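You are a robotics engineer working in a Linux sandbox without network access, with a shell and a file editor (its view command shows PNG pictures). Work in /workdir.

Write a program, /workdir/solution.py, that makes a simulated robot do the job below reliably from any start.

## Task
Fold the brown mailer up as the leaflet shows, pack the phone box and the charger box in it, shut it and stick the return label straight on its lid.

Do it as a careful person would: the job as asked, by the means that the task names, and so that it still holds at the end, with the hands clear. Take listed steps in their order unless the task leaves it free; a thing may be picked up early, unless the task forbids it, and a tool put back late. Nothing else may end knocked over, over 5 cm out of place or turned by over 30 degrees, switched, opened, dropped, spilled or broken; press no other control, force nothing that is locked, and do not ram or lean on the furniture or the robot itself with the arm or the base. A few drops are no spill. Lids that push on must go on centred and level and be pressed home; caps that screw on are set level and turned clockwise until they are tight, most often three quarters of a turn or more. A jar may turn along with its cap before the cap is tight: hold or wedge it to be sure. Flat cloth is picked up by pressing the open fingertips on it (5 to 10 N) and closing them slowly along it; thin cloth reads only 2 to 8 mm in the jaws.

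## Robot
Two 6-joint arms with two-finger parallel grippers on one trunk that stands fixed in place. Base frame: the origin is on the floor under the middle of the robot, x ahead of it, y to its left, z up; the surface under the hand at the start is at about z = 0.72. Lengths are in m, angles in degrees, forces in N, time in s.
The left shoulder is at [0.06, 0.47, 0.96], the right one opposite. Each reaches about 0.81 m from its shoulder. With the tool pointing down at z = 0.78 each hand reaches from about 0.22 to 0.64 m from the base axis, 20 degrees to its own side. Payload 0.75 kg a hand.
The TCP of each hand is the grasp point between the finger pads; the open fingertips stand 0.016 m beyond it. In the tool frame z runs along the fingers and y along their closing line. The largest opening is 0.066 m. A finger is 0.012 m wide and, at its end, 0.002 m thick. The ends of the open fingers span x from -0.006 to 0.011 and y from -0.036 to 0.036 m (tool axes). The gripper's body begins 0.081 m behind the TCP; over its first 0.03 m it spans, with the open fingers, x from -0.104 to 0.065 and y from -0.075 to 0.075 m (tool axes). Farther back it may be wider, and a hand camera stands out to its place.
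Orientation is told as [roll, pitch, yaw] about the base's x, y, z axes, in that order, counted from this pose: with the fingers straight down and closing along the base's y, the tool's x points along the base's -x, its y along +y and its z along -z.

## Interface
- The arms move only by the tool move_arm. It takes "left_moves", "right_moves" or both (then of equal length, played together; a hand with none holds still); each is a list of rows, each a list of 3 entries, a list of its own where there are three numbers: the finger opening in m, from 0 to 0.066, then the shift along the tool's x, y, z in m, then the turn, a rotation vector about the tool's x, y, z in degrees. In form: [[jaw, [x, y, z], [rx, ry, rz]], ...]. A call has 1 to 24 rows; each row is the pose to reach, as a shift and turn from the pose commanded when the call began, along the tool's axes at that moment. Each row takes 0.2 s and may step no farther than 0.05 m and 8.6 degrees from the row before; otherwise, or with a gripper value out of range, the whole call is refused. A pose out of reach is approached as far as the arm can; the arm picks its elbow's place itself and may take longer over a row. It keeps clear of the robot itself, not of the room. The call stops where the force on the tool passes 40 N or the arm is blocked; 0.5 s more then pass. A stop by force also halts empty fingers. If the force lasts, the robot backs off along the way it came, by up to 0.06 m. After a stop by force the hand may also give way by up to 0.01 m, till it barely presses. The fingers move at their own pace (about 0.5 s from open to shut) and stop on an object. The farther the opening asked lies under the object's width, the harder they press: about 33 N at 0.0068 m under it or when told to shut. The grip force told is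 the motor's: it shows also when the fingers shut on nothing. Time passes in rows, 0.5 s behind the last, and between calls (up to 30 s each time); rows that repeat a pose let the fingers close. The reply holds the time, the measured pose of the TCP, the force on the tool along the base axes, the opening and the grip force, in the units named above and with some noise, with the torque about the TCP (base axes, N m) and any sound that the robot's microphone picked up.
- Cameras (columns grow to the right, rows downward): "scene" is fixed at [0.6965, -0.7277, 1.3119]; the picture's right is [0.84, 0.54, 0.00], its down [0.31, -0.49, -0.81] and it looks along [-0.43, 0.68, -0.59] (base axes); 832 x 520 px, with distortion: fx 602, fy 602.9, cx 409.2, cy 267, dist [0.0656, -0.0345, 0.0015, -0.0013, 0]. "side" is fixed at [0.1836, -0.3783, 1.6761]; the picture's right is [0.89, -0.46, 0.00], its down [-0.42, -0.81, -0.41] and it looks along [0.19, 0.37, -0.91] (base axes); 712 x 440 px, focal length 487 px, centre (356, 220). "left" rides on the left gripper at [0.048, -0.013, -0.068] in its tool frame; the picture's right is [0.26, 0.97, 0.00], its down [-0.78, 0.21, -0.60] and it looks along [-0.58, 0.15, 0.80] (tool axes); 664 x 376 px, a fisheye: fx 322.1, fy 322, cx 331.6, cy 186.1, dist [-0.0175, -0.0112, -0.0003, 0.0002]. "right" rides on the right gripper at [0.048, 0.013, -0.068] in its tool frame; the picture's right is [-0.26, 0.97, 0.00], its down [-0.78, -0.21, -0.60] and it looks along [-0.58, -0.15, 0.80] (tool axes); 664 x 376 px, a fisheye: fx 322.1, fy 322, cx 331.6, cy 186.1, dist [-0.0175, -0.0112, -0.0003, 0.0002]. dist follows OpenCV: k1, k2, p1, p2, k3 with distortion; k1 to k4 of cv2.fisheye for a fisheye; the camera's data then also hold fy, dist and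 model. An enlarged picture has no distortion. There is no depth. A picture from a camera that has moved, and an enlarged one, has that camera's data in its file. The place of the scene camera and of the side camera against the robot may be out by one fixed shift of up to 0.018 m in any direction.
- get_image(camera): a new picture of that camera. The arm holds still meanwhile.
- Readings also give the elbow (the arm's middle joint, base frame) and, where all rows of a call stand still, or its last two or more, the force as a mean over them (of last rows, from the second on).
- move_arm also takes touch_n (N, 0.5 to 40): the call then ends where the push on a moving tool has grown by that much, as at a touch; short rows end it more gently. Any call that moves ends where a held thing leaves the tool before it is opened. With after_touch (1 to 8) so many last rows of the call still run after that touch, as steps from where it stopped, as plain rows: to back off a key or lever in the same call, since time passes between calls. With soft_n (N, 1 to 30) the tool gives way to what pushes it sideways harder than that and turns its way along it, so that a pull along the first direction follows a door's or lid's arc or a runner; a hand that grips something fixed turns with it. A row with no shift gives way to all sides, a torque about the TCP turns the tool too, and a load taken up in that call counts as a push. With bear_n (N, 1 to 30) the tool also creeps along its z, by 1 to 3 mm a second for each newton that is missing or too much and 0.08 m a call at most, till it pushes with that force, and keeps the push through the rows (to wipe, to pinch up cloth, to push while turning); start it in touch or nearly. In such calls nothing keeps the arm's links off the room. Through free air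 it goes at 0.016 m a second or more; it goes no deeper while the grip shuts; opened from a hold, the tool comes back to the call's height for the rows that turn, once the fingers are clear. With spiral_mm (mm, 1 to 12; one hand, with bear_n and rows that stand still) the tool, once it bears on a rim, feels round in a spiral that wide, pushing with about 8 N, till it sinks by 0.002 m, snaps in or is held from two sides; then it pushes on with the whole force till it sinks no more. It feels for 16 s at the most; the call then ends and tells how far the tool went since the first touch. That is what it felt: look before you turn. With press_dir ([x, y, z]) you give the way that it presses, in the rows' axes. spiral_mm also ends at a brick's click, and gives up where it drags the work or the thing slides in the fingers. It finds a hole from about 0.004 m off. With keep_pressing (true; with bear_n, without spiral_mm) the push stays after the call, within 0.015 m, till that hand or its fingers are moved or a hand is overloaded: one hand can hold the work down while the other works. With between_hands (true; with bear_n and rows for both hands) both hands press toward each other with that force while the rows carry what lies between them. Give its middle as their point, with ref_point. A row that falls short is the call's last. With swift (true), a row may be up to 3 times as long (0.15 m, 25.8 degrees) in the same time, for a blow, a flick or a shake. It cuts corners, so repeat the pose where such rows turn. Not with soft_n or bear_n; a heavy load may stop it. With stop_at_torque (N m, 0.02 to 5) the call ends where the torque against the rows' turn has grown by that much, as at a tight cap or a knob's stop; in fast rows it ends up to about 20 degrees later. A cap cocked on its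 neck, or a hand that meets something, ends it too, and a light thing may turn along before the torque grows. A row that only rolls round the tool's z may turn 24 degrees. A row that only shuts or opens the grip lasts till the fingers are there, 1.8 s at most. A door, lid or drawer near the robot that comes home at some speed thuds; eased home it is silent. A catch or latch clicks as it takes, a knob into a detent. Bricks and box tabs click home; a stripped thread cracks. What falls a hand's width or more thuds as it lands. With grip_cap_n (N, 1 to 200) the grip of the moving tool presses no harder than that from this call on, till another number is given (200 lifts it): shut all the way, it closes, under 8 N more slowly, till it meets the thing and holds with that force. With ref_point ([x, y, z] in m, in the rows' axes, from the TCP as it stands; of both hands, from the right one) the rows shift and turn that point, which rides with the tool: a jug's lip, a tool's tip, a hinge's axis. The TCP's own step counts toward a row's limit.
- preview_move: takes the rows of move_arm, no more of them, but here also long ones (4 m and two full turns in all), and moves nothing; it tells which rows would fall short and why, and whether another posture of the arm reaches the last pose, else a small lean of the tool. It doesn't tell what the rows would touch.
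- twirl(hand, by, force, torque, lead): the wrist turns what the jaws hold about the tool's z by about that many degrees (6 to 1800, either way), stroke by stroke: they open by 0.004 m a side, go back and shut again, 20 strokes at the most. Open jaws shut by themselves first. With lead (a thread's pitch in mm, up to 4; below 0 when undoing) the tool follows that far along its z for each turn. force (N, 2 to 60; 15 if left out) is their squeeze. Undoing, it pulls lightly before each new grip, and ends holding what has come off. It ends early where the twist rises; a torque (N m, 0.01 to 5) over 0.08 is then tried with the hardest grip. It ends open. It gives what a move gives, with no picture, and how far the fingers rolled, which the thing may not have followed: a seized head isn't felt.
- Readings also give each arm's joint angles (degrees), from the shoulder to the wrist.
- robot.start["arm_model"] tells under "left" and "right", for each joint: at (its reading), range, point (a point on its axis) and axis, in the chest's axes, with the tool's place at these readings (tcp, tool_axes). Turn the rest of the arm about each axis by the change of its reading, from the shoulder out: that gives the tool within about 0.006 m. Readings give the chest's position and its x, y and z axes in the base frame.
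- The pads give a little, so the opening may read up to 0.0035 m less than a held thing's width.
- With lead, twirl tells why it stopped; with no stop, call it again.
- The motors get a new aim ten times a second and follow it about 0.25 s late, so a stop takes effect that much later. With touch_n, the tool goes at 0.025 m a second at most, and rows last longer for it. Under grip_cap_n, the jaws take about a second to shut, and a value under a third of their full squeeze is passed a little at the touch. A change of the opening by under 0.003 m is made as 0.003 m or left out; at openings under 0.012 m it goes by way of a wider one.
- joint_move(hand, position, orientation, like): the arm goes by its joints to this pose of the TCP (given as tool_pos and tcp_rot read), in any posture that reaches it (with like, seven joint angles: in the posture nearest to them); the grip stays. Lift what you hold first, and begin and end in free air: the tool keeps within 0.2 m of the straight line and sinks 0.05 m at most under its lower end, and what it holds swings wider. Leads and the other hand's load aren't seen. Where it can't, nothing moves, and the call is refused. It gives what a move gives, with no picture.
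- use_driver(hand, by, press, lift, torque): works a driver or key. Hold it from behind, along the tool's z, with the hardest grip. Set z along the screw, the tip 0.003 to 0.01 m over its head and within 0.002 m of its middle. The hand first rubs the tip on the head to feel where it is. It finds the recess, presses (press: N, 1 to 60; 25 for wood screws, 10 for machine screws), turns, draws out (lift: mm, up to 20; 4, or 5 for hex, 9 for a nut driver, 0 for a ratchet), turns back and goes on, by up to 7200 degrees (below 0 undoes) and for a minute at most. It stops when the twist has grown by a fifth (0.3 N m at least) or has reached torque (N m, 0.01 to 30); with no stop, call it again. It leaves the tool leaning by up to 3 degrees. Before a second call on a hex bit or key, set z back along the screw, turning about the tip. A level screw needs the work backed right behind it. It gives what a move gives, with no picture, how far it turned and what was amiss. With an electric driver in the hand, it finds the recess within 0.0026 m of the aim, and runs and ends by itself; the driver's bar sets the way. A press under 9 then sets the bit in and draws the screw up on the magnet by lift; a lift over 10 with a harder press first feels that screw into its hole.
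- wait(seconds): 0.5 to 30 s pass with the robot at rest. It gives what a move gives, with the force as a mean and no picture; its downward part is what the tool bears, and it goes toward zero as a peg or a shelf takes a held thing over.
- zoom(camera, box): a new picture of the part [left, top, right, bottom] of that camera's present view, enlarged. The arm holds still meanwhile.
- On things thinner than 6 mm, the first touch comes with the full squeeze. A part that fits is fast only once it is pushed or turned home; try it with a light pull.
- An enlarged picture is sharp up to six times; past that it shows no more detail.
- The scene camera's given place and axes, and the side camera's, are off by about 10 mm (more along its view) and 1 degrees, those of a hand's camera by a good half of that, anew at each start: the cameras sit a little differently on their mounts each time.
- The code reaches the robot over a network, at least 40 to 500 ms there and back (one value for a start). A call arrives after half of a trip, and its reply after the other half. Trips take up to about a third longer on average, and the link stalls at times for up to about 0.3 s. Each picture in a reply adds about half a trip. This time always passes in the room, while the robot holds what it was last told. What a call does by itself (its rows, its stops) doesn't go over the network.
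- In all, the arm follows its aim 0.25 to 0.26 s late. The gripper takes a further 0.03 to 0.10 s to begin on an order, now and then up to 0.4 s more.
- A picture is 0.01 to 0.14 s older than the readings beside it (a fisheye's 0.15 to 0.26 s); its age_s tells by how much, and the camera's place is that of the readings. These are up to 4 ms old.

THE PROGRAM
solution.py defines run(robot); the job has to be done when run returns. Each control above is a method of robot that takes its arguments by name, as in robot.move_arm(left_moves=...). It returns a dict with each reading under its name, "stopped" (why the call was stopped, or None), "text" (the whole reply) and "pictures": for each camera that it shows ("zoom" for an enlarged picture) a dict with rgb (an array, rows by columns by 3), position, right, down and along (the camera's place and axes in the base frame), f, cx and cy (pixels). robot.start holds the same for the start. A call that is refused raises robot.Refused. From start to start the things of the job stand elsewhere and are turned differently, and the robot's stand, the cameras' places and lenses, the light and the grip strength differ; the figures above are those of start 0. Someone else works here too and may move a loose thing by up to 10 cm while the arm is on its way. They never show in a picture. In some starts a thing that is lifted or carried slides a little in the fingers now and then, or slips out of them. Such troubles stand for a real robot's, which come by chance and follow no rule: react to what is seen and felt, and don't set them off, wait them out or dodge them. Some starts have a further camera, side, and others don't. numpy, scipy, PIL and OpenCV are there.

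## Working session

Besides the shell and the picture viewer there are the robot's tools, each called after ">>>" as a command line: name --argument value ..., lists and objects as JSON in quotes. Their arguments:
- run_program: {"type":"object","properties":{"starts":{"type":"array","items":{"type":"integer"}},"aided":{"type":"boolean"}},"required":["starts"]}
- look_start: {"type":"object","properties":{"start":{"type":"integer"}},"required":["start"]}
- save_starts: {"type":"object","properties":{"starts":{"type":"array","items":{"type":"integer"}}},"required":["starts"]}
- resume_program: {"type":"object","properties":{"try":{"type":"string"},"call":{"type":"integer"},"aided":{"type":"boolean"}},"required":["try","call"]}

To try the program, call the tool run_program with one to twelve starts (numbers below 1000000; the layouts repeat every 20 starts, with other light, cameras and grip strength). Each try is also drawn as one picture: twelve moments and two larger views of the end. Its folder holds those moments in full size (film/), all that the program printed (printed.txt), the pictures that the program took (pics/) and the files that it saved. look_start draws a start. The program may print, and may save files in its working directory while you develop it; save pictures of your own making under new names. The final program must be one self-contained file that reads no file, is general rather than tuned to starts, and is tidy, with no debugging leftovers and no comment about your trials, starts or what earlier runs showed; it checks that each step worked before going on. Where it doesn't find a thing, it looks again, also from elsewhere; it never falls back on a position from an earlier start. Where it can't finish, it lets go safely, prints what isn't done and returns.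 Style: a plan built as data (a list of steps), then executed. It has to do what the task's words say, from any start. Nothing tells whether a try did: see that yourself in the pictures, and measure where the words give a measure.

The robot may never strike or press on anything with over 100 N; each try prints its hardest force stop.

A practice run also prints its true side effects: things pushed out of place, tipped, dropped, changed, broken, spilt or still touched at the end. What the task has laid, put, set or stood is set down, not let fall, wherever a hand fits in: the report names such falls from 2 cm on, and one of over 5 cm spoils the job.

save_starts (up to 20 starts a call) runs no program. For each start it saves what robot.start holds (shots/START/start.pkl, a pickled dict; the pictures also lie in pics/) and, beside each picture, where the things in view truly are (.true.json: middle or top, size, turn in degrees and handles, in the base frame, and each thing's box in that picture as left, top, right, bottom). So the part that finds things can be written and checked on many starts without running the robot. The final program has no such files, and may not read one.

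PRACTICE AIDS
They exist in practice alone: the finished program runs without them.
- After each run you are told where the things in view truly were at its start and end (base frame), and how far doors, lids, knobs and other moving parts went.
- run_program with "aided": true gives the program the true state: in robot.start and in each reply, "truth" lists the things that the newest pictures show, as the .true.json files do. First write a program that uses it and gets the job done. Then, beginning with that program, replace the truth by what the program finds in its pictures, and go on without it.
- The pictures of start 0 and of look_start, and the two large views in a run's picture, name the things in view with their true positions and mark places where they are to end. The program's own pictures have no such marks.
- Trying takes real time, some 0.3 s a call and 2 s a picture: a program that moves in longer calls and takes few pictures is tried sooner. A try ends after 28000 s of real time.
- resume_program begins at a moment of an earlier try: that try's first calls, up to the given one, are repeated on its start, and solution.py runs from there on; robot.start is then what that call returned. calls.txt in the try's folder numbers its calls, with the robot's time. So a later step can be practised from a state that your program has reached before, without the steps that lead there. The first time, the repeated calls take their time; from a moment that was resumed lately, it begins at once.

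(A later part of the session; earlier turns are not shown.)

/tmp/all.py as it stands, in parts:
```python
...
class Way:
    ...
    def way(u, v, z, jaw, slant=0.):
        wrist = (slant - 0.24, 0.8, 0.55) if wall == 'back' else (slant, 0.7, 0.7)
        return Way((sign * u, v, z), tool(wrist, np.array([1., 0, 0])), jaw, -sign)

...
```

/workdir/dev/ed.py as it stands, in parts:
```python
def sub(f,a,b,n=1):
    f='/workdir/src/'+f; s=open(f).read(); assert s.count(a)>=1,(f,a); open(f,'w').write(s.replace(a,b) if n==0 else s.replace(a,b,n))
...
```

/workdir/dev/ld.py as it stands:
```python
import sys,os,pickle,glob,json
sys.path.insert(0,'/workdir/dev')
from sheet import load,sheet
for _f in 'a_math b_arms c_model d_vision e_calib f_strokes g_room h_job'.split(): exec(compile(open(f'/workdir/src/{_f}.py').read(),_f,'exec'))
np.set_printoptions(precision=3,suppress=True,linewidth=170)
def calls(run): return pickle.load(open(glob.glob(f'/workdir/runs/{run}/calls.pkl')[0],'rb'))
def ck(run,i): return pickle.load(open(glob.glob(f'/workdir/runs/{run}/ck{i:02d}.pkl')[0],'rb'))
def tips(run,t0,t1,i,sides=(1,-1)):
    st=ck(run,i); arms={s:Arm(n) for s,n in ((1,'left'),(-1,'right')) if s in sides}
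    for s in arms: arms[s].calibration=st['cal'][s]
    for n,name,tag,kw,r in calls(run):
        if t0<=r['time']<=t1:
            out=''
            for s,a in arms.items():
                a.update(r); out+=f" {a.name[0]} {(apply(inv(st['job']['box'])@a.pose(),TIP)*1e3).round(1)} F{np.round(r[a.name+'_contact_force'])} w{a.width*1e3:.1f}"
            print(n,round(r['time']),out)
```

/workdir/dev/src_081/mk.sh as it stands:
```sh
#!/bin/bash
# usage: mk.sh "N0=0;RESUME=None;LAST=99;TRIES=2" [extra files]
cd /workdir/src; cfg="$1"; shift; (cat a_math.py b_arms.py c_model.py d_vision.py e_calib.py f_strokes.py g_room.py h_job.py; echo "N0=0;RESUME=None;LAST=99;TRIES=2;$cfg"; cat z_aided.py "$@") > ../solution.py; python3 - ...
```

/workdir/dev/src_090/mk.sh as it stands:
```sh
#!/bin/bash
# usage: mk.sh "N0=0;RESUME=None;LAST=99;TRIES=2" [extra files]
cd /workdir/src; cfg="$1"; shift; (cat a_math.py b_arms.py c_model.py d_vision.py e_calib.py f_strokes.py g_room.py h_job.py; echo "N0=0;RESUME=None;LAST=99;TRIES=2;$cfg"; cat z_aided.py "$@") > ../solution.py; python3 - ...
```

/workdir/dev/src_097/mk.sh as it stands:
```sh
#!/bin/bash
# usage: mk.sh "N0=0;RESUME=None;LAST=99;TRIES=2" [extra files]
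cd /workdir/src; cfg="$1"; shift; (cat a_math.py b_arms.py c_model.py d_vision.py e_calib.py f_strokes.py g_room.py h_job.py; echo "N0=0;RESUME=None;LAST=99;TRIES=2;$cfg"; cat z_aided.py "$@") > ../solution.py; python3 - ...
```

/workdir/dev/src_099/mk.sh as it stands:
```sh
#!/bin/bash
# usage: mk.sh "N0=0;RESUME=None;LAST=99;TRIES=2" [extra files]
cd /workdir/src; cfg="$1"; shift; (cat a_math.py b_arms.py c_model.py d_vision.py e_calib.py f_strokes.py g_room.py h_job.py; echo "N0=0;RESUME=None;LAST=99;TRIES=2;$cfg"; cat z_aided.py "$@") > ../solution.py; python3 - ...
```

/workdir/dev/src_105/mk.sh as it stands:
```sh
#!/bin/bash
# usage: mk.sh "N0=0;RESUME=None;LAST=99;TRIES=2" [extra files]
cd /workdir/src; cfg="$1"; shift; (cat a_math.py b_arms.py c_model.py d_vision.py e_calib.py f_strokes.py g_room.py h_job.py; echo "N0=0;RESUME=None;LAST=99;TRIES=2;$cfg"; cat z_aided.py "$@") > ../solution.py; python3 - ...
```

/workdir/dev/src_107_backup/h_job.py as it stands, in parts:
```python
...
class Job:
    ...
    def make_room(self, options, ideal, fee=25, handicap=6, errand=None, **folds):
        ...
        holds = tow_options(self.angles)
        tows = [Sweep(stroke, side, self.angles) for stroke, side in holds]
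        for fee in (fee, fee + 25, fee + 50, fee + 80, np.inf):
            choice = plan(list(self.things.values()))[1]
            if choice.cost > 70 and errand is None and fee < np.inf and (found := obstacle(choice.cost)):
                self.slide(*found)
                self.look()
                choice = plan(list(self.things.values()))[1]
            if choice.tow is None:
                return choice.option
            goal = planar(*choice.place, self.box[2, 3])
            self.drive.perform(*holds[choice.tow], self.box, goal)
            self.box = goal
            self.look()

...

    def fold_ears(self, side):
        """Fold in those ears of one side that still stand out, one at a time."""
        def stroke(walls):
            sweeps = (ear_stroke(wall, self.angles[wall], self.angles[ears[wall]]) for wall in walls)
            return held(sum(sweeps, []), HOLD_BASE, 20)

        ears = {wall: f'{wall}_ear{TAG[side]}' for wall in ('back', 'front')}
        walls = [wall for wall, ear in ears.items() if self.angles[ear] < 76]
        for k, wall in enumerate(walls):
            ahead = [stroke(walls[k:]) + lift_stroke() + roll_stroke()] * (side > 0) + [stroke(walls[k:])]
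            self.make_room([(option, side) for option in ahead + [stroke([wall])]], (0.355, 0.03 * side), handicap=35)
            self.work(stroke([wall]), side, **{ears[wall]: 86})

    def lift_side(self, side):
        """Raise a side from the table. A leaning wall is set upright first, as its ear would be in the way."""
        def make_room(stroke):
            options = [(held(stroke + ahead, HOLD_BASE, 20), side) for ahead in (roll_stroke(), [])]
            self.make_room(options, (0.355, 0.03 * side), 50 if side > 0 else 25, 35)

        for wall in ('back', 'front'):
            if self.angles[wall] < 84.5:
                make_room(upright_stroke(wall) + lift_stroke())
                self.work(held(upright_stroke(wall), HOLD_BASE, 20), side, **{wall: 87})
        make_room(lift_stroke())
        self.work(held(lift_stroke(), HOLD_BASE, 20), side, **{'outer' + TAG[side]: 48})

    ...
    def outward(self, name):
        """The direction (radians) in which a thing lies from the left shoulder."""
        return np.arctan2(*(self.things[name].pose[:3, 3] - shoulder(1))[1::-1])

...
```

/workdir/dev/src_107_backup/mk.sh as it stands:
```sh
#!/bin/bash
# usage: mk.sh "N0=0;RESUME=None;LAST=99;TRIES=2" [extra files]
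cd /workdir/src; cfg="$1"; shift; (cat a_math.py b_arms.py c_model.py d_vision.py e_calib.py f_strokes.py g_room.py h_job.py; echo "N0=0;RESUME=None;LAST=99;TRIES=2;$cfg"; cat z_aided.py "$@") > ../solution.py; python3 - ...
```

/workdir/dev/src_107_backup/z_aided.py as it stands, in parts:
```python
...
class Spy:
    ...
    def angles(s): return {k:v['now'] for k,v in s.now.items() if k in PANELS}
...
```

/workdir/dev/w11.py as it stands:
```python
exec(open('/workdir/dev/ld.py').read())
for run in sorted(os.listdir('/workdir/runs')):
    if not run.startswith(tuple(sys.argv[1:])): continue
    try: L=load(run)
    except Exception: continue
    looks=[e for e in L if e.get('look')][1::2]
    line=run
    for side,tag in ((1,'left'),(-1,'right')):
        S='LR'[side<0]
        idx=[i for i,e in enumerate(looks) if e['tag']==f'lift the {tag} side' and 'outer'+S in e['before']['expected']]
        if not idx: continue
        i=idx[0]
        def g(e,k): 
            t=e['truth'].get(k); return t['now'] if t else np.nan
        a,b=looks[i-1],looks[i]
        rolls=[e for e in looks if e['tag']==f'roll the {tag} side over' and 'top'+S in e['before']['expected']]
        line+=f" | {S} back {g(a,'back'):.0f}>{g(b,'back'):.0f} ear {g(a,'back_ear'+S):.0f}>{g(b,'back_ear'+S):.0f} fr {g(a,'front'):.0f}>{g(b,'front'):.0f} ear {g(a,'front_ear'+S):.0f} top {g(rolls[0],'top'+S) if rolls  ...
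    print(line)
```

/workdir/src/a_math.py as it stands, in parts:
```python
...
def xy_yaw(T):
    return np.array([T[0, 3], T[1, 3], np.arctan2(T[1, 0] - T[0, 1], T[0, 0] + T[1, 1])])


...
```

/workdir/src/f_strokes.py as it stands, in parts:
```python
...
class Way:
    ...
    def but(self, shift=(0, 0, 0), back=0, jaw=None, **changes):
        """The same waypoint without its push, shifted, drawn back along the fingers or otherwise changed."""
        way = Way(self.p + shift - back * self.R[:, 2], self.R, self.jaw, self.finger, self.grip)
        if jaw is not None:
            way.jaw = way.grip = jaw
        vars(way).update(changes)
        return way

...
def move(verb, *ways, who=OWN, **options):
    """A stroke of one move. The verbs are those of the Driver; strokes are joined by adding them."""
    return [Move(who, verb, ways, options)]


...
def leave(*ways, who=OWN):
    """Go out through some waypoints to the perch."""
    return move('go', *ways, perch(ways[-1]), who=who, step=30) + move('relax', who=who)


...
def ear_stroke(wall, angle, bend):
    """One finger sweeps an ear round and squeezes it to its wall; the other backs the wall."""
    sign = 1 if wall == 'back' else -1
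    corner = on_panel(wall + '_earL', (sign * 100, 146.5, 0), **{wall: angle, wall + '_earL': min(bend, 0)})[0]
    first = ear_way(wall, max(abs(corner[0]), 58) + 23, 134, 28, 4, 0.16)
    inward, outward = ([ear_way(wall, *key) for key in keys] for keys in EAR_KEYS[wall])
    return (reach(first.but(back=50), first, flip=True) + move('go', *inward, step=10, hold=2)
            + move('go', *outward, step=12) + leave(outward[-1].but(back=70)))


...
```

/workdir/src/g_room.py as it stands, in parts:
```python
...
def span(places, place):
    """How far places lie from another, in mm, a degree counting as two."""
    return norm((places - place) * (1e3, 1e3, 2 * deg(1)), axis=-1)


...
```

View /workdir/pics/t.png

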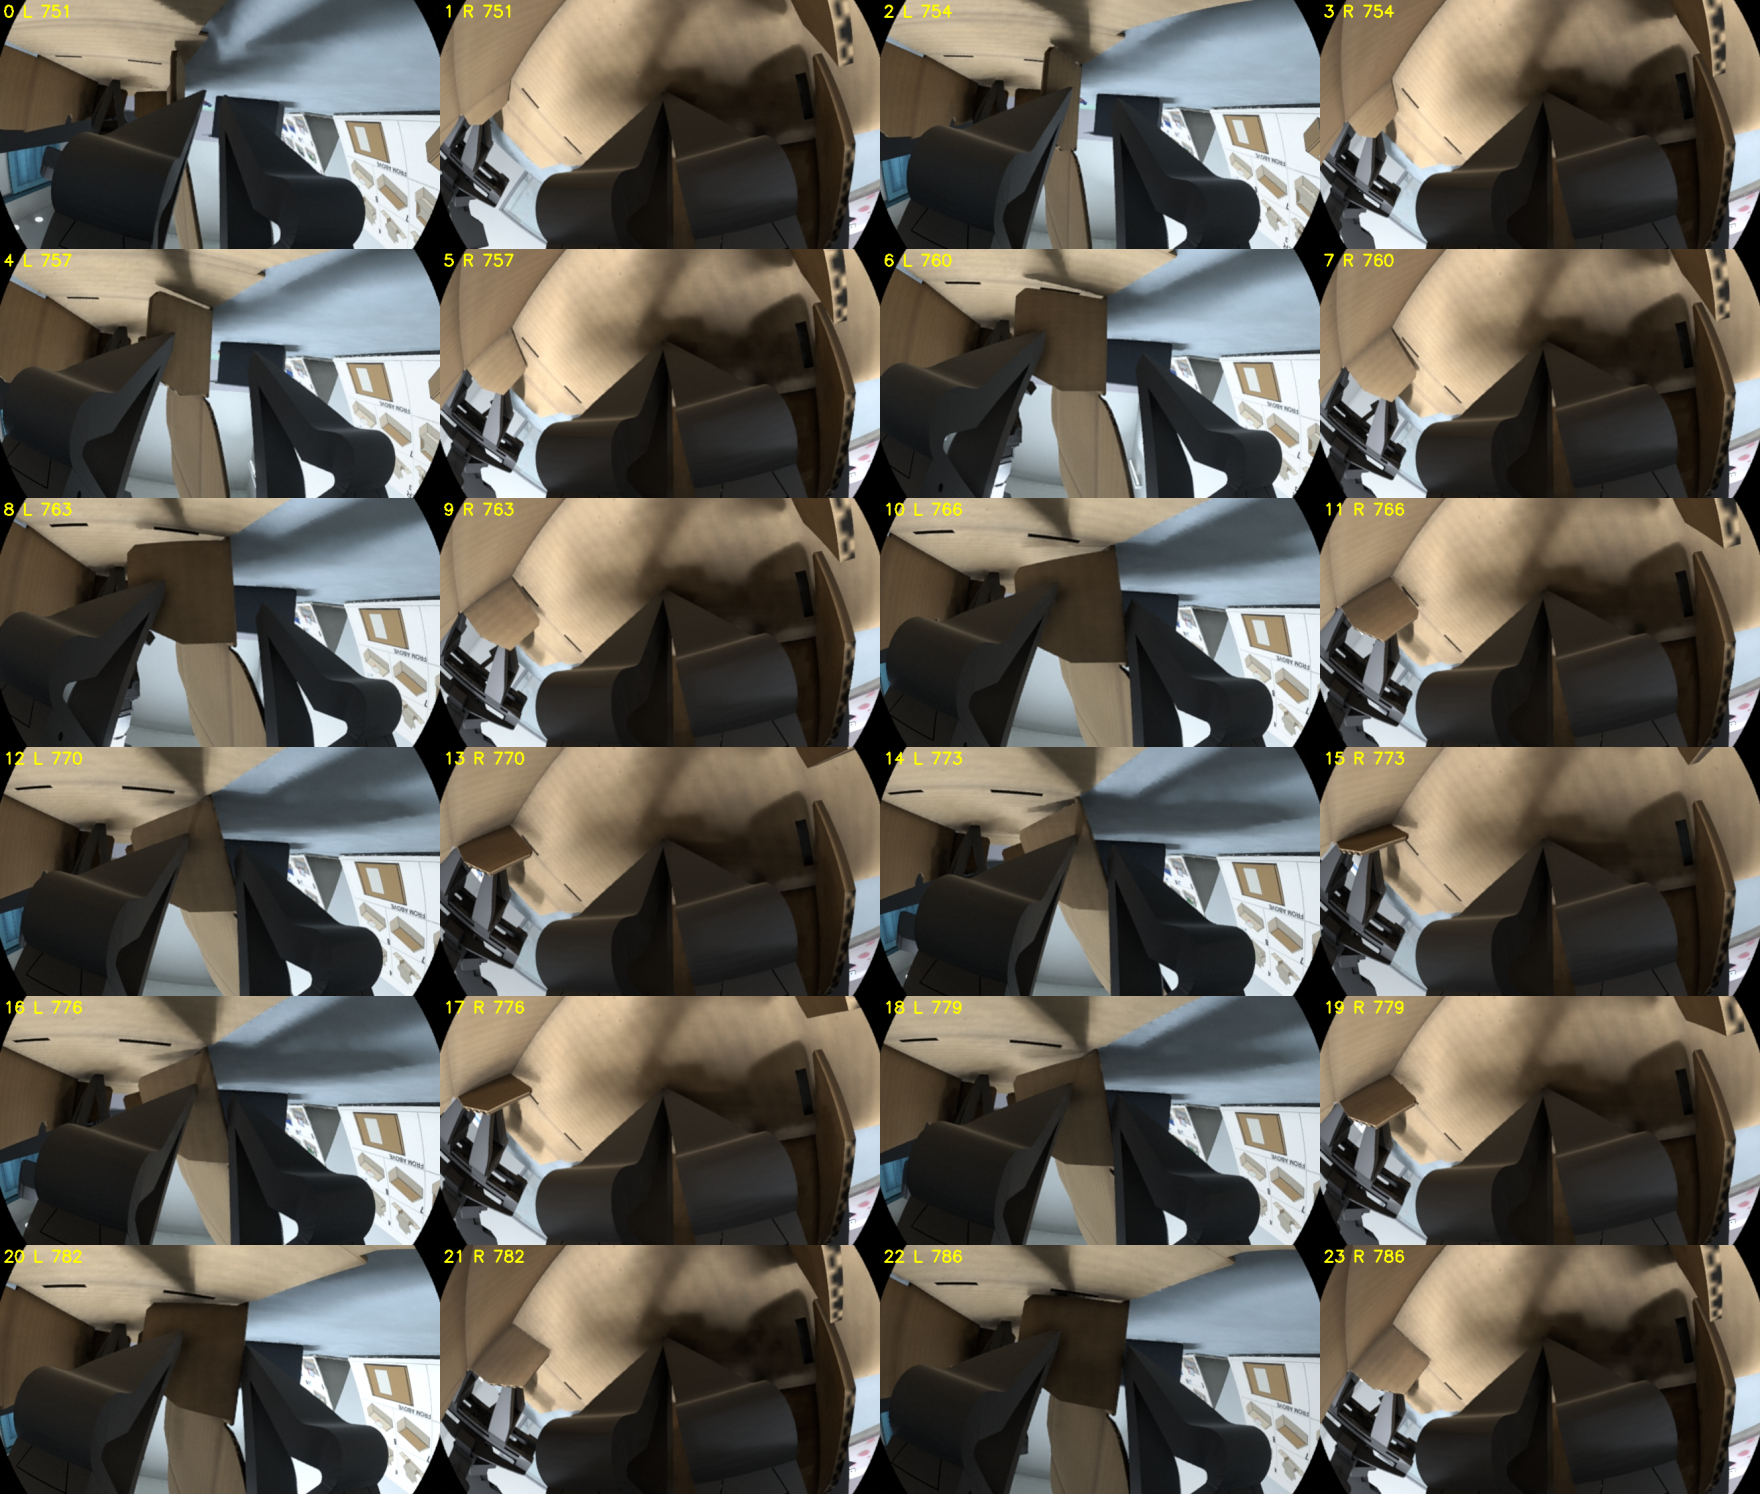

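```bash
cd /workdir; python3 - <<'E'
import sys; sys.path.insert(0,'dev')
from ed import *
sub('f_strokes.py','''            + move('go', *outward, step=12) + leave(outward[-1].but(back=70)))
''','''            + move('dwell', seconds=8) * (wall == 'back') + move('go', *outward, step=12)
            + leave(outward[-1].but(back=70)))
''')
E
cd src; ./mk.sh "RESUME=[('117_start227',7)];LAST=9;TRIES=2"; grep -h "^[67] fold" ../runs/117_start226/trace.txt ../runs/105_start121/trace.txt ../runs/108_start218/trace.txt ../runs/117_start222/trace.txt
```

```text
6 fold the right ears in @304
7 fold the left ears in @466
6 fold the right ears in @298
7 fold the left ears in @376
6 fold the right ears in @294
7 fold the left ears in @369
6 fold the right ears in @268
7 fold the left ears in @350
```

>>> resume_program --try "117_start227" --call 394 --aided true

```text
start 227: the program ran to its end; ended at 1089 s after 189 calls; force stops 0; side effects: none; picture: runs/123_start227/film.png
truly, at the start (base frame, m): brown mailer middle [0.357, 0.071, 0.721], turned -106.0 degrees; phone box middle [0.569, 0.298, 0.729], turned 69.0 degrees; brown mailer inside top [0.361, 0.07, 0.723], turned -106.0 degrees; charger box middle [0.314, 0.309, 0.729], turned -54.0 degrees; return label middle [0.478, -0.252, 0.795], turned -70.0 degrees; brown mailer left inner wall middle [0.412, 0.257, 0.721], turned to 0.0 degrees (shut 90.0, open 0.0); brown mailer right outer wall middle [0.321, -0.051, 0.721], turned to -0.0 degrees (shut 90.0, open 0.0); brown mailer right wall top middle [0.312, -0.083, 0.721], turned to 0.0 degrees (shut 90.0, open 0.0); brown mailer right back ear middle [0.405, -0.067, 0.721], turned to 0.0 degrees (shut 90.0, open 0.0);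 brown mailer left wall top middle [0.403, 0.226, 0.721], turned to 0.0 degrees (shut 90.0, open 0.0); brown mailer right inner wall middle [0.303, -0.114, 0.721], turned to 0.0 degrees (shut 90.0, open 0.0); brown mailer right front ear middle [0.242, -0.02, 0.721], turned to -0.0 degrees (shut 90.0, open 0.0); brown mailer back wall middle [0.44, 0.047, 0.721], turned to -0.0 degrees (shut 90.0, open 0.0); brown mailer left outer wall middle [0.394, 0.194, 0.721], turned to -0.0 degrees (shut 90.0, open 0.0); brown mailer front wall middle [0.275, 0.096, 0.721], turned to 0.0 degrees (shut 90.0, open 0.0); brown mailer right lid wing middle [0.491, -0.081, 0.721], turned to 0.0 degrees (shut 90.0, open 0.0)
truly, at the end (base frame, m): brown mailer middle [0.362, -0.032, 0.721], turned -111.0 degrees; phone box middle [0.569, 0.298, 0.729], turned 69.0 degrees; brown mailer inside top [0.366, -0.033, 0.723], turned -111.0 degrees; charger box middle [0.314, 0.309, 0.729], turned -54.0 degrees; return label middle [0.478, -0.252, 0.795], turned -70.0 degrees; brown mailer right lid wing middle [0.38, -0.155, 0.836], turned to 0.9 degrees (shut 90.0, open 0.0); brown mailer left lid wing middle [0.458, 0.048, 0.836], turned to 0.1 degrees (shut 90.0, open 0.0); brown mailer right inner wall middle [0.293, -0.212, 0.727], turned to 11.3 degrees (shut 90.0, open 0.0); blue battery cover middle [0.325, -0.36, 0.724], turned -90.0 degrees; brown mailer left wall top middle [0.397, 0.057, 0.78], turned to 93.6 degrees (shut 90.0, open 0.0); brown mailer right wall top middle [0.305, -0.182, 0.722], turned to -0.3 degrees (shut 90.0, open 0.0); brown mailer left front ear middle [0.366, 0.069, 0.751], turned to 89.5 degrees (shut 90.0, open 0.0); brown mailer left outer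 wall middle [0.398, 0.06, 0.751], turned to 89.5 degrees (shut 90.0, open 0.0); silver charging socket middle [0.405, -0.355, 0.722], turned -90.0 degrees; brown mailer left inner wall middle [0.395, 0.053, 0.751], turned to 85.7 degrees (shut 90.0, open 0.0); brown mailer right back ear middle [0.358, -0.134, 0.751], turned to 86.5 degrees (shut 90.0, open 0.0)
truly, parts that move: brown mailer left inner wall turns from 90 (shut) to 0 (open) degrees: 0 at the start, 0 to 115.3 on the way, 85.7 at the end; brown mailer right outer wall turns from 90 (shut) to 0 (open) degrees: -0 at the start, -0 to 0.2 on the way, 0.2 at the end; brown mailer right wall top turns from 90 (shut) to 0 (open) degrees: 0 at the start, -0.3 to 0 on the way, -0.3 at the end; brown mailer right back ear turns from 90 (shut) to 0 (open) degrees: 0 at the start, 0 to 86.6 on the way, 86.5 at the end; brown mailer left wall top turns from 90 (shut) to 0 (open) degrees: 0 at the start, 0 to 95.2 on the way, 93.6 at the end; brown mailer right inner wall turns from 90 (shut) to 0 (open) degrees: 0 at the start, 0 to 11.3 on the way, 11.3 at the end; brown mailer right front ear turns from 90 (shut) to 0 (open) degrees: -0 at the start, -0 to 85.5 on the way, 85.4 at the end; brown mailer back wall turns from 90 (shut) to 0 (open) degrees: -0 at the start, -0 to 92.4 on the way, 87.9 at the end
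DONE @ 583
real 220
```

```bash
cd /workdir; cat runs/123_start227/trace.txt; python3 dev/w11.py 123; python3 dev/w10.py 123
```

```text
7 fold the left ears in @395
  plan 15 opt0 [ 0.359 -0.039] -20 tow=None gap 48 margin 8 lee 6 things 4
  784s #0 back=85 back_earL=89 | moved [0 0] 0 
  plan 13 opt0 [ 0.359 -0.039] -20 tow=None gap 62 margin 9 lee 7 things 4
  836s #2 front_earL=90 | moved [2 0] -1 
8 lift the left side @451
  plan 14 opt0 [ 0.361 -0.04 ] -21 tow=None gap 52 margin 8 lee 7 things 4
  885s #4  | moved [0 1] 0 
  plan 14 opt0 [ 0.361 -0.039] -21 tow=None gap 52 margin 9 lee 7 things 4
  930s #6  | moved [1 2] 0 
  plan 14 opt0 [ 0.363 -0.037] -21 tow=None gap 51 margin 12 lee 7 things 4
  981s #8 outerL=44 | moved [-1  1] 0 
9 roll the left side over @530
  plan 14 opt0 [ 0.363 -0.035] -21 tow=None gap 78 margin 13 lee 7 things 4
   ! 1037 heard: click, click
  1058s #10 outerL=91 topL=87 innerL=94 | moved [0 2] 0 
  1088s #12 topL=92 innerL=90 | moved [-2  2] 0 
DONE @ 583
settles [2.  1.8 0.9]
real 220
123_start227 | L back 84>84 ear 90>90 fr 86>86 ear 88 top 81 n2
227 | L v95.9 z49.1 F(-0,6) w33 seat z61.1 F24 d[14*]
```

```bash
cd /workdir/src; ./mk.sh "RESUME=[('117_start226',6)];LAST=11;TRIES=3"; sed -n '/^6 fold/,/^12 /p' ../runs/117_start226/trace.txt | cut -c1-150
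```

```text
6 fold the right ears in @304
  plan 116 opt1 [ 0.325 -0.02 ] -12 tow=0 gap 2 margin 3 lee 13 things 4
  plan 116 opt1 [ 0.325 -0.02 ] -12 tow=0 gap 2 margin 3 lee 13 things 3
  plan 101 opt0 [0.44 0.23] -24 tow=0 gap 22 margin 15 lee 0 things 3
  576s #46 back=83 | moved [-1  0] 1 
  plan 138 opt1 [ 0.325 -0.02 ] -12 tow=0 gap 2 margin 3 lee 13 things 4
  plan 138 opt1 [ 0.325 -0.02 ] -12 tow=0 gap 2 margin 3 lee 13 things 3
  plan 129 opt0 [0.44 0.23] -24 tow=0 gap 22 margin 15 lee 0 things 3
  606s #48  | moved [1 1] 1 
  plan 164 opt1 [ 0.325 -0.02 ] -12 tow=0 gap 2 margin 3 lee 13 things 4
  plan 164 opt1 [ 0.325 -0.02 ] -12 tow=0 gap 2 margin 3 lee 13 things 3
  plan 154 opt0 [0.44 0.23] -24 tow=0 gap 22 margin 15 lee 0 things 3
  637s #50  | moved [0 1] 0 
  plan 193 opt1 [ 0.325 -0.02 ] -12 tow=0 gap 2 margin 3 lee 13 things 4
  plan 193 opt1 [ 0.325 -0.02 ] -12 tow=0 gap 2 margin 3 lee 13 things 3
  plan 184 opt0 [0.44 0.23] -24 tow=0 gap 22 margin 15 lee 0 things 3
  668s #52  | moved [ 1 -2] 0 
  plan 252 opt1 [ 0.326 -0.022] -12 tow=None gap -8 margin 5 lee 13 things 4
   ! 697 row 19 (right hand): the held thing left the tool
  717s #54 back=87 back_earR=103 | moved [-1  2] 1 
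  plan 46 opt0 [0.335 0.08 ] 4 tow=0 gap 22 margin 8 lee 7 things 4
  746s #56 back=83 back_earR=99 | moved [2 0] 1 
  plan 26 opt0 [0.337 0.081] 5 tow=None gap 18 margin 9 lee 7 things 4
  792s #58 front_earR=89 | moved [1 2] 1 
7 fold the left ears in @466
  plan 41 opt0 [0.335 0.02 ] -8 tow=0 gap 26 margin 5 lee 6 things 4
  827s #60  | moved [0 0] 1 
  plan 14 opt0 [0.336 0.02 ] -7 tow=None gap 19 margin 6 lee 6 things 4
  875s #62 back_earL=93 | moved [2 1] -1 
  plan 10 opt0 [0.338 0.021] -8 tow=None gap 22 margin 7 lee 5 things 4
  921s #64 front_earL=89 | moved [1 0] 0 
8 lift the left side @537
  plan 10 opt0 [0.34  0.021] -9 tow=None gap 23 margin 9 lee 5 things 4
  968s #66 outerL=48 | moved [0 3] 0 
9 roll the left side over @563
  plan 10 opt0 [0.34  0.024] -9 tow=None gap 34 margin 9 lee 5 things 4
   ! 1022 heard: click, click
  1042s #68 back=89 front_earL=83 back_earL=84 outerL=92 topL=97 innerL=89 | moved [2 2] -1  topL!80 innerL!99
  1069s #70  | moved [-2  1] 1  topL!88
10 lift the right side @614
  plan 37 opt0 [0.33 0.04] 0 tow=0 gap 22 margin 9 lee 11 things 4
  1098s #72 front_earL=90 back_earL=90 topL=90 | moved [-1 -2] 1 
  plan 12 opt0 [0.329 0.038] 1 tow=None gap 22 margin 7 lee 10 things 4
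  1144s #74 outerR=48 | moved [-1 -1] 0 
11 roll the right side over @659
  plan 11 opt0 [0.329 0.037] 1 tow=None gap 39 margin 6 lee 10 things 4
   ! 1197 heard: click, click
  1216s #76 front_earR=85 back_earR=85 outerR=92 topR=100 innerR=85 | moved [-1  0] 0  topR!81
  1246s #78  | moved [ 1 -1] 0 
12 pack the phone box @713
```

>>> resume_program --try "117_start226" --call 303 --aided true

```text
start 226: the program ran to its end; ended at 1255 s after 409 calls; force stops 0; side effects: none; picture: runs/124_start226/film.png
truly, at the start (base frame, m): brown mailer middle [0.268, 0.11, 0.721], turned -76.0 degrees; phone box middle [0.469, 0.361, 0.729], turned -170.0 degrees; brown mailer inside top [0.272, 0.111, 0.723], turned -76.0 degrees; charger box middle [0.34, 0.324, 0.729], turned -48.0 degrees; return label middle [0.443, -0.177, 0.795], turned -80.0 degrees; brown mailer right outer wall middle [0.299, -0.014, 0.721], turned to -0.0 degrees (shut 90.0, open 0.0); brown mailer right wall top middle [0.306, -0.046, 0.721], turned to 0.0 degrees (shut 90.0, open 0.0); brown mailer right inner wall middle [0.314, -0.077, 0.721], turned to 0.0 degrees (shut 90.0, open 0.0); brown mailer right front ear middle [0.214, -0.027, 0.721], turned to -0.0 degrees (shut 90.0, open 0.0); brown mailer left lid wing middle [0.408, 0.257, 0.721], turned to 0.0 degrees (shut 90.0, open 0.0); brown mailer right back ear middle [0.379, 0.014, 0.721], turned to 0.0 degrees (shut 90.0, open 0.0); brown mailer left back ear middle [0.321, 0.247, 0.721], turned to 0.0 degrees (shut 90.0, open 0.0); brown mailer front wall middle [0.185, 0.09, 0.721], turned to 0.0 degrees (shut 90.0, open 0.0); brown mailer back wall middle [0.352, 0.131, 0.721], turned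 to -0.0 degrees (shut 90.0, open 0.0); brown mailer right lid wing middle [0.46, 0.046, 0.721], turned to 0.0 degrees (shut 90.0, open 0.0); brown mailer left inner wall middle [0.222, 0.298, 0.721], turned to 0.0 degrees (shut 90.0, open 0.0)
truly, at the end (base frame, m): brown mailer middle [0.347, 0.041, 0.721], turned -94.0 degrees; phone box middle [0.469, 0.361, 0.729], turned -170.0 degrees; brown mailer inside top [0.351, 0.041, 0.723], turned -94.0 degrees; charger box middle [0.332, 0.362, 0.729], turned -49.0 degrees; return label middle [0.443, -0.177, 0.795], turned -80.0 degrees; brown mailer right lid wing middle [0.397, -0.071, 0.836], turned to 0.8 degrees (shut 90.0, open 0.0); brown mailer left lid wing middle [0.412, 0.146, 0.836], turned to -0.9 degrees (shut 90.0, open 0.0); brown mailer left wall top middle [0.353, 0.136, 0.781], turned to 89.4 degrees (shut 90.0, open 0.0); brown mailer right wall top middle [0.34, -0.054, 0.781], turned to 89.9 degrees (shut 90.0, open 0.0); silver charging socket middle [0.355, -0.305, 0.722], turned -90.0 degrees; brown mailer left outer wall middle [0.353, 0.139, 0.751], turned to 89.5 degrees (shut 90.0, open 0.0); brown mailer right outer wall middle [0.34, -0.057, 0.751], turned to 89.5 degrees (shut 90.0, open 0.0); label feeder middle [0.485, -0.17, 0.757], turned -80.0 degrees; brown mailer left inner wall middle [0.353, 0.132, 0.752], turned to 89.9 degrees (shut 90.0, open 0.0); blue battery cover middle [0.275, -0.31, 0.724], turned -90.0 degrees; brown mailer left back ear middle [0.385, 0.134, 0.75], turned to 89.6 degrees (shut 90.0, open 0.0)
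truly, parts that move: brown mailer right outer wall turns from 90 (shut) to 0 (open) degrees: -0 at the start, -6.3 to 90.4 on the way, 89.5 at the end; brown mailer right wall top turns from 90 (shut) to 0 (open) degrees: 0 at the start, -0.1 to 97.5 on the way, 89.9 at the end; brown mailer right inner wall turns from 90 (shut) to 0 (open) degrees: 0 at the start, 0 to 120 on the way, 89.4 at the end; brown mailer right front ear turns from 90 (shut) to 0 (open) degrees: -0 at the start, -31.9 to 165.1 on the way, 89.5 at the end; brown mailer left lid wing turns from 90 (shut) to 0 (open) degrees: 0 at the start, -1 to 0.1 on the way, -0.9 at the end; brown mailer right back ear turns from 90 (shut) to 0 (open) degrees: 0 at the start, -22.6 to 158.2 on the way, 89.5 at the end; brown mailer left back ear turns from 90 (shut) to 0 (open) degrees: 0 at the start, -28.2 to 172 on the way, 89.6 at the end; brown mailer front wall turns from 90 (shut) to 0 (open) degrees: 0 at the start, 0 to 148 on the way, 90 at the end
DONE @ 713
real 418
```

```bash
cd /workdir; cat runs/124_start226/trace.txt; python3 dev/w11.py 124; python3 dev/w10.py 124
```

```text
6 fold the right ears in @305
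  plan 116 opt1 [ 0.325 -0.02 ] -12 tow=0 gap 2 margin 3 lee 13 things 4
  plan 116 opt1 [ 0.325 -0.02 ] -12 tow=0 gap 2 margin 3 lee 13 things 3
  plan 101 opt0 [0.44 0.23] -24 tow=0 gap 22 margin 15 lee 0 things 3
  572s #0  | moved [1 3] 1 
  plan 139 opt1 [ 0.325 -0.02 ] -12 tow=0 gap 2 margin 3 lee 13 things 4
  plan 139 opt1 [ 0.325 -0.02 ] -12 tow=0 gap 2 margin 3 lee 13 things 3
  plan 129 opt0 [0.44 0.23] -24 tow=0 gap 22 margin 15 lee 0 things 3
  603s #2 back=82 | moved [0 0] 1 
  plan 163 opt1 [ 0.325 -0.02 ] -12 tow=0 gap 2 margin 3 lee 13 things 4
  plan 163 opt1 [ 0.325 -0.02 ] -12 tow=0 gap 2 margin 3 lee 13 things 3
  plan 154 opt0 [0.44 0.23] -24 tow=0 gap 22 margin 15 lee 0 things 3
  631s #4  | moved [0 3] 0 
  plan 194 opt1 [ 0.325 -0.02 ] -12 tow=0 gap 2 margin 3 lee 13 things 4
  plan 194 opt1 [ 0.325 -0.02 ] -12 tow=0 gap 2 margin 3 lee 13 things 3
  plan 184 opt0 [0.44 0.23] -24 tow=0 gap 22 margin 15 lee 0 things 3
  657s #6  | moved [1 0] 1 
  plan 250 opt1 [ 0.326 -0.02 ] -11 tow=None gap -8 margin 6 lee 13 things 4
   ! 692 row 1 (right hand): the held thing left the tool
  711s #8 back=86 back_earR=94 | moved [4 4] 4 
  plan 46 opt0 [0.335 0.08 ] 4 tow=0 gap 22 margin 8 lee 7 things 4
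  745s #10  | moved [0 1] 0 
  plan 17 opt0 [0.335 0.081] 4 tow=None gap 22 margin 8 lee 7 things 4
  790s #12 front_earR=90 | moved [2 3] 2 
7 fold the left ears in @456
  plan 37 opt0 [0.345 0.03 ] -8 tow=0 gap 22 margin 15 lee 5 things 4
    settle 804s [1.7] [2.7]
  824s #14 back=82 | moved [-2 -1] 0 
  plan 16 opt0 [0.343 0.029] -8 tow=None gap 18 margin 12 lee 5 things 4
  875s #16 back=86 back_earL=104 | moved [0 2] 0 
  plan 26 opt0 [0.343 0.031] -8 tow=None gap 13 margin 13 lee 5 things 4
  920s #18 front_earL=89 | moved [2 0] -1 
8 lift the left side @526
  plan 19 opt0 [0.345 0.031] -9 tow=None gap 18 margin 14 lee 5 things 4
  971s #20 outerL=48 | moved [0 3] 0 
9 roll the left side over @555
  plan 11 opt0 [0.346 0.034] -9 tow=None gap 32 margin 14 lee 5 things 4
   ! 1020 heard: click, click
  1040s #22 front_earL=83 back_earL=84 outerL=92 topL=99 innerL=87 | moved [2 2] -1  topL!81 innerL!98
  1067s #24  | moved [-1  3] 0  topL!90
10 lift the right side @606
  plan 37 opt0 [0.345 0.04 ] -4 tow=0 gap 22 margin 10 lee 9 things 4
  1099s #26 front_earL=90 back_earL=90 topL=90 | moved [0 1] 0 
  plan 12 opt0 [0.346 0.041] -4 tow=None gap 22 margin 10 lee 10 things 4
  1146s #28 back_earR=98 outerR=48 | moved [ 0 -1] 0 
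11 roll the right side over @655
  plan 11 opt0 [0.346 0.04 ] -4 tow=None gap 33 margin 30 lee 13 things 4
   ! 1204 heard: click, click
  1224s #30 back=90 front_earR=85 back_earR=85 outerR=92 topR=97 innerR=89 | moved [0 0] 0  topR!80
  1254s #32  | moved [ 0 -1] 0  topR!90
DONE @ 713
settles [2.  2.2 1. ]
real 418
124_start226 | L back 85>84 ear 103>103 fr 88>88 ear 90 top 81 n2 | R back 88>88 ear 94>94 fr 90>90 ear 89 top 80 n2
226 | L v92.5 z52.8 F(1,8) w34 seat z63.3 F20 d[16*] | R v96.7 z50.4 F(4,6) w33 seat z61.1 F28 d[18*]
```

```bash
cd /workdir; python3 - <<'E'
import sys; sys.path.insert(0,'dev')
from ed import *
sub('h_job.py','def fold_ears(self, side):','def fold_ears(self, side, least=76):')
sub('h_job.py','if self.angles[ear] < 76]','if self.angles[ear] < least]')
sub('h_job.py','''        """Raise a side from the table. A leaning wall is set upright first, as its ear would be in the way."""
''','''        """Raise a side from the table.

        The ear of a leaning wall is in the way of the roll, and an ear that stands out makes its wall
        lean as the side comes up. Both are put right first, unless the other side holds the walls already.
        """
''')
sub('h_job.py','''        for wall in ('back', 'front'):
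            if self.angles[wall] < 84.5:
''','''        if not self.locked:
            self.fold_ears(side, 83)
        for wall in ('back', 'front'):
            if self.angles[wall] < 84.5:
''')
sub('h_job.py','''            if choice.tow is None:
                return choice.option
''','''            if span(choice.place, xy_yaw(self.box)) < 4:
                return choice.option
''')
E
cd src; ./mk.sh "RESUME=[('117_start227',8)];LAST=9;TRIES=2"
```

```text
(no output)
```

>>> resume_program --try "117_start227" --call 446 --aided true

```text
start 227: the program ran to its end; ended at 1086 s after 135 calls; force stops 0; side effects: none; picture: runs/125_start227/film.png
truly, at the start (base frame, m): brown mailer middle [0.357, 0.071, 0.721], turned -106.0 degrees; phone box middle [0.569, 0.298, 0.729], turned 69.0 degrees; brown mailer inside top [0.361, 0.07, 0.723], turned -106.0 degrees; charger box middle [0.314, 0.309, 0.729], turned -54.0 degrees; return label middle [0.478, -0.252, 0.795], turned -70.0 degrees; brown mailer left inner wall middle [0.412, 0.257, 0.721], turned to 0.0 degrees (shut 90.0, open 0.0); brown mailer right outer wall middle [0.321, -0.051, 0.721], turned to -0.0 degrees (shut 90.0, open 0.0); brown mailer right wall top middle [0.312, -0.083, 0.721], turned to 0.0 degrees (shut 90.0, open 0.0); brown mailer right back ear middle [0.405, -0.067, 0.721], turned to 0.0 degrees (shut 90.0, open 0.0); brown mailer left wall top middle [0.403, 0.226, 0.721], turned to 0.0 degrees (shut 90.0, open 0.0); brown mailer right inner wall middle [0.303, -0.114, 0.721], turned to 0.0 degrees (shut 90.0, open 0.0); brown mailer right front ear middle [0.242, -0.02, 0.721], turned to -0.0 degrees (shut 90.0, open 0.0); brown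 mailer back wall middle [0.44, 0.047, 0.721], turned to -0.0 degrees (shut 90.0, open 0.0); brown mailer left outer wall middle [0.394, 0.194, 0.721], turned to -0.0 degrees (shut 90.0, open 0.0); brown mailer front wall middle [0.275, 0.096, 0.721], turned to 0.0 degrees (shut 90.0, open 0.0); brown mailer right lid wing middle [0.491, -0.081, 0.721], turned to 0.0 degrees (shut 90.0, open 0.0)
truly, at the end (base frame, m): brown mailer middle [0.365, -0.033, 0.721], turned -111.0 degrees; phone box middle [0.569, 0.298, 0.729], turned 69.0 degrees; brown mailer inside top [0.368, -0.035, 0.723], turned -111.0 degrees; charger box middle [0.314, 0.309, 0.729], turned -54.0 degrees; return label middle [0.478, -0.252, 0.795], turned -70.0 degrees; brown mailer right lid wing middle [0.383, -0.157, 0.836], turned to 0.9 degrees (shut 90.0, open 0.0); brown mailer left lid wing middle [0.46, 0.046, 0.836], turned to 0.2 degrees (shut 90.0, open 0.0); brown mailer right inner wall middle [0.296, -0.213, 0.728], turned to 11.2 degrees (shut 90.0, open 0.0); blue battery cover middle [0.325, -0.36, 0.724], turned -90.0 degrees; brown mailer left wall top middle [0.399, 0.056, 0.78], turned to 91.8 degrees (shut 90.0, open 0.0); brown mailer right wall top middle [0.307, -0.184, 0.722], turned to -0.3 degrees (shut 90.0, open 0.0); brown mailer left front ear middle [0.368, 0.067, 0.751], turned to 89.5 degrees (shut 90.0, open 0.0); brown mailer left outer wall middle [0.4, 0.059, 0.751], turned to 89.5 degrees (shut 90.0, open 0.0); silver charging socket middle [0.405, -0.355, 0.722], turned -90.0 degrees; brown mailer right back ear middle [0.361, -0.135, 0.751], turned to 86.5 degrees (shut 90.0, open 0.0); brown mailer left inner wall middle [0.397, 0.052, 0.751],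 turned to 87.5 degrees (shut 90.0, open 0.0)
truly, parts that move: brown mailer left inner wall turns from 90 (shut) to 0 (open) degrees: 0 at the start, 0 to 110.6 on the way, 87.5 at the end; brown mailer right outer wall turns from 90 (shut) to 0 (open) degrees: -0 at the start, -0 to 0.4 on the way, 0.4 at the end; brown mailer right wall top turns from 90 (shut) to 0 (open) degrees: 0 at the start, -0.3 to 0 on the way, -0.3 at the end; brown mailer right back ear turns from 90 (shut) to 0 (open) degrees: 0 at the start, 0 to 86.6 on the way, 86.5 at the end; brown mailer left wall top turns from 90 (shut) to 0 (open) degrees: 0 at the start, 0 to 93.3 on the way, 91.8 at the end; brown mailer right inner wall turns from 90 (shut) to 0 (open) degrees: 0 at the start, 0 to 11.3 on the way, 11.2 at the end; brown mailer right front ear turns from 90 (shut) to 0 (open) degrees: -0 at the start, -0 to 85.4 on the way, 85.4 at the end; brown mailer back wall turns from 90 (shut) to 0 (open) degrees: -0 at the start, -0 to 92.4 on the way, 87.9 at the end
DONE @ 581
real 154
```

```bash
cd /workdir; cat runs/125_start227/trace.txt; python3 dev/w11.py 125; python3 dev/w10.py 125
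```

```text
8 lift the left side @447
  plan 13 opt0 [ 0.361 -0.038] -21 tow=None gap 57 margin 10 lee 7 things 4
  881s #0 back_earL=91 | moved [0 2] 0 
  plan 14 opt0 [ 0.362 -0.036] -21 tow=None gap 51 margin 12 lee 7 things 4
    settle 901s [1.5] [3.6]
   refused joint_move it found no way there; nothing moved
  934s #2  | moved [-1  0] 0 
  plan 13 opt0 [ 0.362 -0.036] -21 tow=None gap 56 margin 12 lee 7 things 4
  986s #4 outerL=44 | moved [2 2] 0 
9 roll the left side over @532
  plan 14 opt0 [ 0.364 -0.035] -21 tow=None gap 78 margin 13 lee 6 things 4
   ! 1039 heard: click, click
  1060s #6 back_earL=102 outerL=88 topL=76 innerL=100 | moved [1 1] 0 
  1085s #8 back_earL=88 topL=100 innerL=84 | moved [-1  1] 0  topL!92
DONE @ 581
settles [1.8 1.5 0.9]
real 154
125_start227 | L back 84>84 ear 91>91 fr 85>85 ear 89 top 81 n2
227 | L v94.9 z49.8 F(1,7) w33 seat z61.1 F27 d[15*]
```

```bash
cd /workdir/src; ./mk.sh "RESUME=[('117_start258',14)];LAST=15;TRIES=3"
```

```text
(no output)
```

>>> resume_program --try "117_start258" --call 737 --aided true

```text
start 258: the program ran to its end; ended at 1452 s after 94 calls; force stops 0; side effects: none; picture: runs/126_start258/film.png
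truly, at the start (base frame, m): brown mailer middle [0.306, -0.139, 0.721], turned -88.0 degrees; phone box middle [0.481, 0.152, 0.729], turned 87.0 degrees; brown mailer inside top [0.31, -0.139, 0.723], turned -88.0 degrees; charger box middle [0.335, 0.189, 0.729], turned -64.0 degrees; return label middle [0.397, -0.373, 0.795], turned -86.0 degrees; brown mailer right back ear middle [0.395, -0.256, 0.721], turned to 0.0 degrees (shut 90.0, open 0.0); brown mailer right outer wall middle [0.31, -0.267, 0.721], turned to -0.0 degrees (shut 90.0, open 0.0); label feeder middle [0.44, -0.37, 0.757], turned -86.0 degrees; brown mailer back wall middle [0.393, -0.137, 0.721], turned to -0.0 degrees (shut 90.0, open 0.0); brown mailer right lid wing middle [0.481, -0.243, 0.721], turned to 0.0 degrees (shut 90.0, open 0.0); brown mailer right wall top middle [0.311, -0.3, 0.721], turned to 0.0 degrees (shut 90.0, open 0.0); brown mailer right inner wall middle [0.312, -0.332, 0.721], turned to 0.0 degrees (shut 90.0, open 0.0); brown mailer lid middle [0.477, -0.134, 0.721], turned to -0.0 degrees (shut 90.0, open 0.0); brown mailer right front ear middle [0.226, -0.262, 0.721], turned to -0.0 degrees (shut 90.0, open 0.0); brown mailer left inner wall middle [0.3, 0.054, 0.721], turned to 0.0 degrees (shut 90.0, open 0.0); brown mailer left wall top middle [0.301, 0.022, 0.721], turned to 0.0 degrees (shut 90.0, open 0.0)
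truly, at the end (base frame, m): brown mailer middle [0.399, -0.003, 0.721], turned -88.0 degrees; phone box middle [0.41, -0.003, 0.732], turned 93.0 degrees; brown mailer inside top [0.403, -0.003, 0.723], turned -88.0 degrees; charger box middle [0.399, 0.002, 0.75], turned -87.0 degrees; return label middle [0.397, -0.373, 0.795], turned -86.0 degrees; label feeder middle [0.44, -0.37, 0.757], turned -86.0 degrees; brown mailer left lid wing middle [0.397, 0.085, 0.804], turned to 87.7 degrees (shut 90.0, open 0.0); brown mailer left wall top middle [0.395, 0.092, 0.781], turned to 88.8 degrees (shut 90.0, open 0.0); brown mailer right lid wing middle [0.404, -0.091, 0.804], turned to 87.7 degrees (shut 90.0, open 0.0); brown mailer right wall top middle [0.403, -0.098, 0.78], turned to 91.8 degrees (shut 90.0, open 0.0); brown mailer left outer wall middle [0.395, 0.095, 0.751], turned to 89.5 degrees (shut 90.0, open 0.0); brown mailer left inner wall middle [0.396, 0.088, 0.752], turned to 90.6 degrees (shut 90.0, open 0.0); brown mailer left front ear middle [0.364, 0.091, 0.75], turned to 89.5 degrees (shut 90.0, open 0.0); brown mailer left back ear middle [0.427, 0.093, 0.75], turned to 89.5 degrees (shut 90.0, open 0.0); brown mailer right outer wall middle [0.403, -0.102, 0.751], turned to 89.5 degrees (shut 90.0, open 0.0); brown mailer right inner wall middle [0.403, -0.094, 0.751], turned to 87.5 degrees (shut 90.0, open 0.0)
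truly, parts that move: brown mailer right back ear turns from 90 (shut) to 0 (open) degrees: 0 at the start, -29 to 156.4 on the way, 89.5 at the end; brown mailer right outer wall turns from 90 (shut) to 0 (open) degrees: -0 at the start, -0.2 to 90.4 on the way, 89.5 at the end; brown mailer back wall turns from 90 (shut) to 0 (open) degrees: -0 at the start, -0 to 91.3 on the way, 89.6 at the end; brown mailer right lid wing turns from 90 (shut) to 0 (open) degrees: 0 at the start, -0.5 to 94.6 on the way, 87.7 at the end; brown mailer right wall top turns from 90 (shut) to 0 (open) degrees: 0 at the start, -0.1 to 97.7 on the way, 91.8 at the end; brown mailer right inner wall turns from 90 (shut) to 0 (open) degrees: 0 at the start, 0 to 105 on the way, 87.5 at the end; brown mailer lid turns from 90 (shut) to 0 (open) degrees: -0 at the start, -6 to 88 on the way, 46.3 at the end; brown mailer right front ear turns from 90 (shut) to 0 (open) degrees: -0 at the start, -31.2 to 165.1 on the way, 89.5 at the end
DONE @ 831
real 111
```

```bash
cd /workdir; cat runs/126_start258/trace.txt
```

```text
14 fold the wings in @738
  plan 31 opt0 [0.41 0.  ] 0 tow=0 gap 99 margin 10 lee 7 things 2
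  1310s #0  | moved [-2 -2] -1 
  plan 3 opt0 [ 0.409 -0.001] -1 tow=None gap 99 margin 8 lee 7 things 2
  1392s #2 lid=73 wingL=84 wingR=84 | moved [-12  -2] 4 
15 crease the tuck flap @803
  plan 1 opt0 [ 0.396 -0.003] 3 tow=None gap 99 margin 58 lee 17 things 2
  1452s #4 lid=46 tuck=58 wingL=88 | moved [1 0] -1 
DONE @ 831
settles [1.9 1.5 0.6]
real 111
```

```bash
cd /workdir; rm -rf dev/src_127; cp -r src dev/src_127; cd src; ./mk.sh "TRIES=9"
```

```text
(no output)
```

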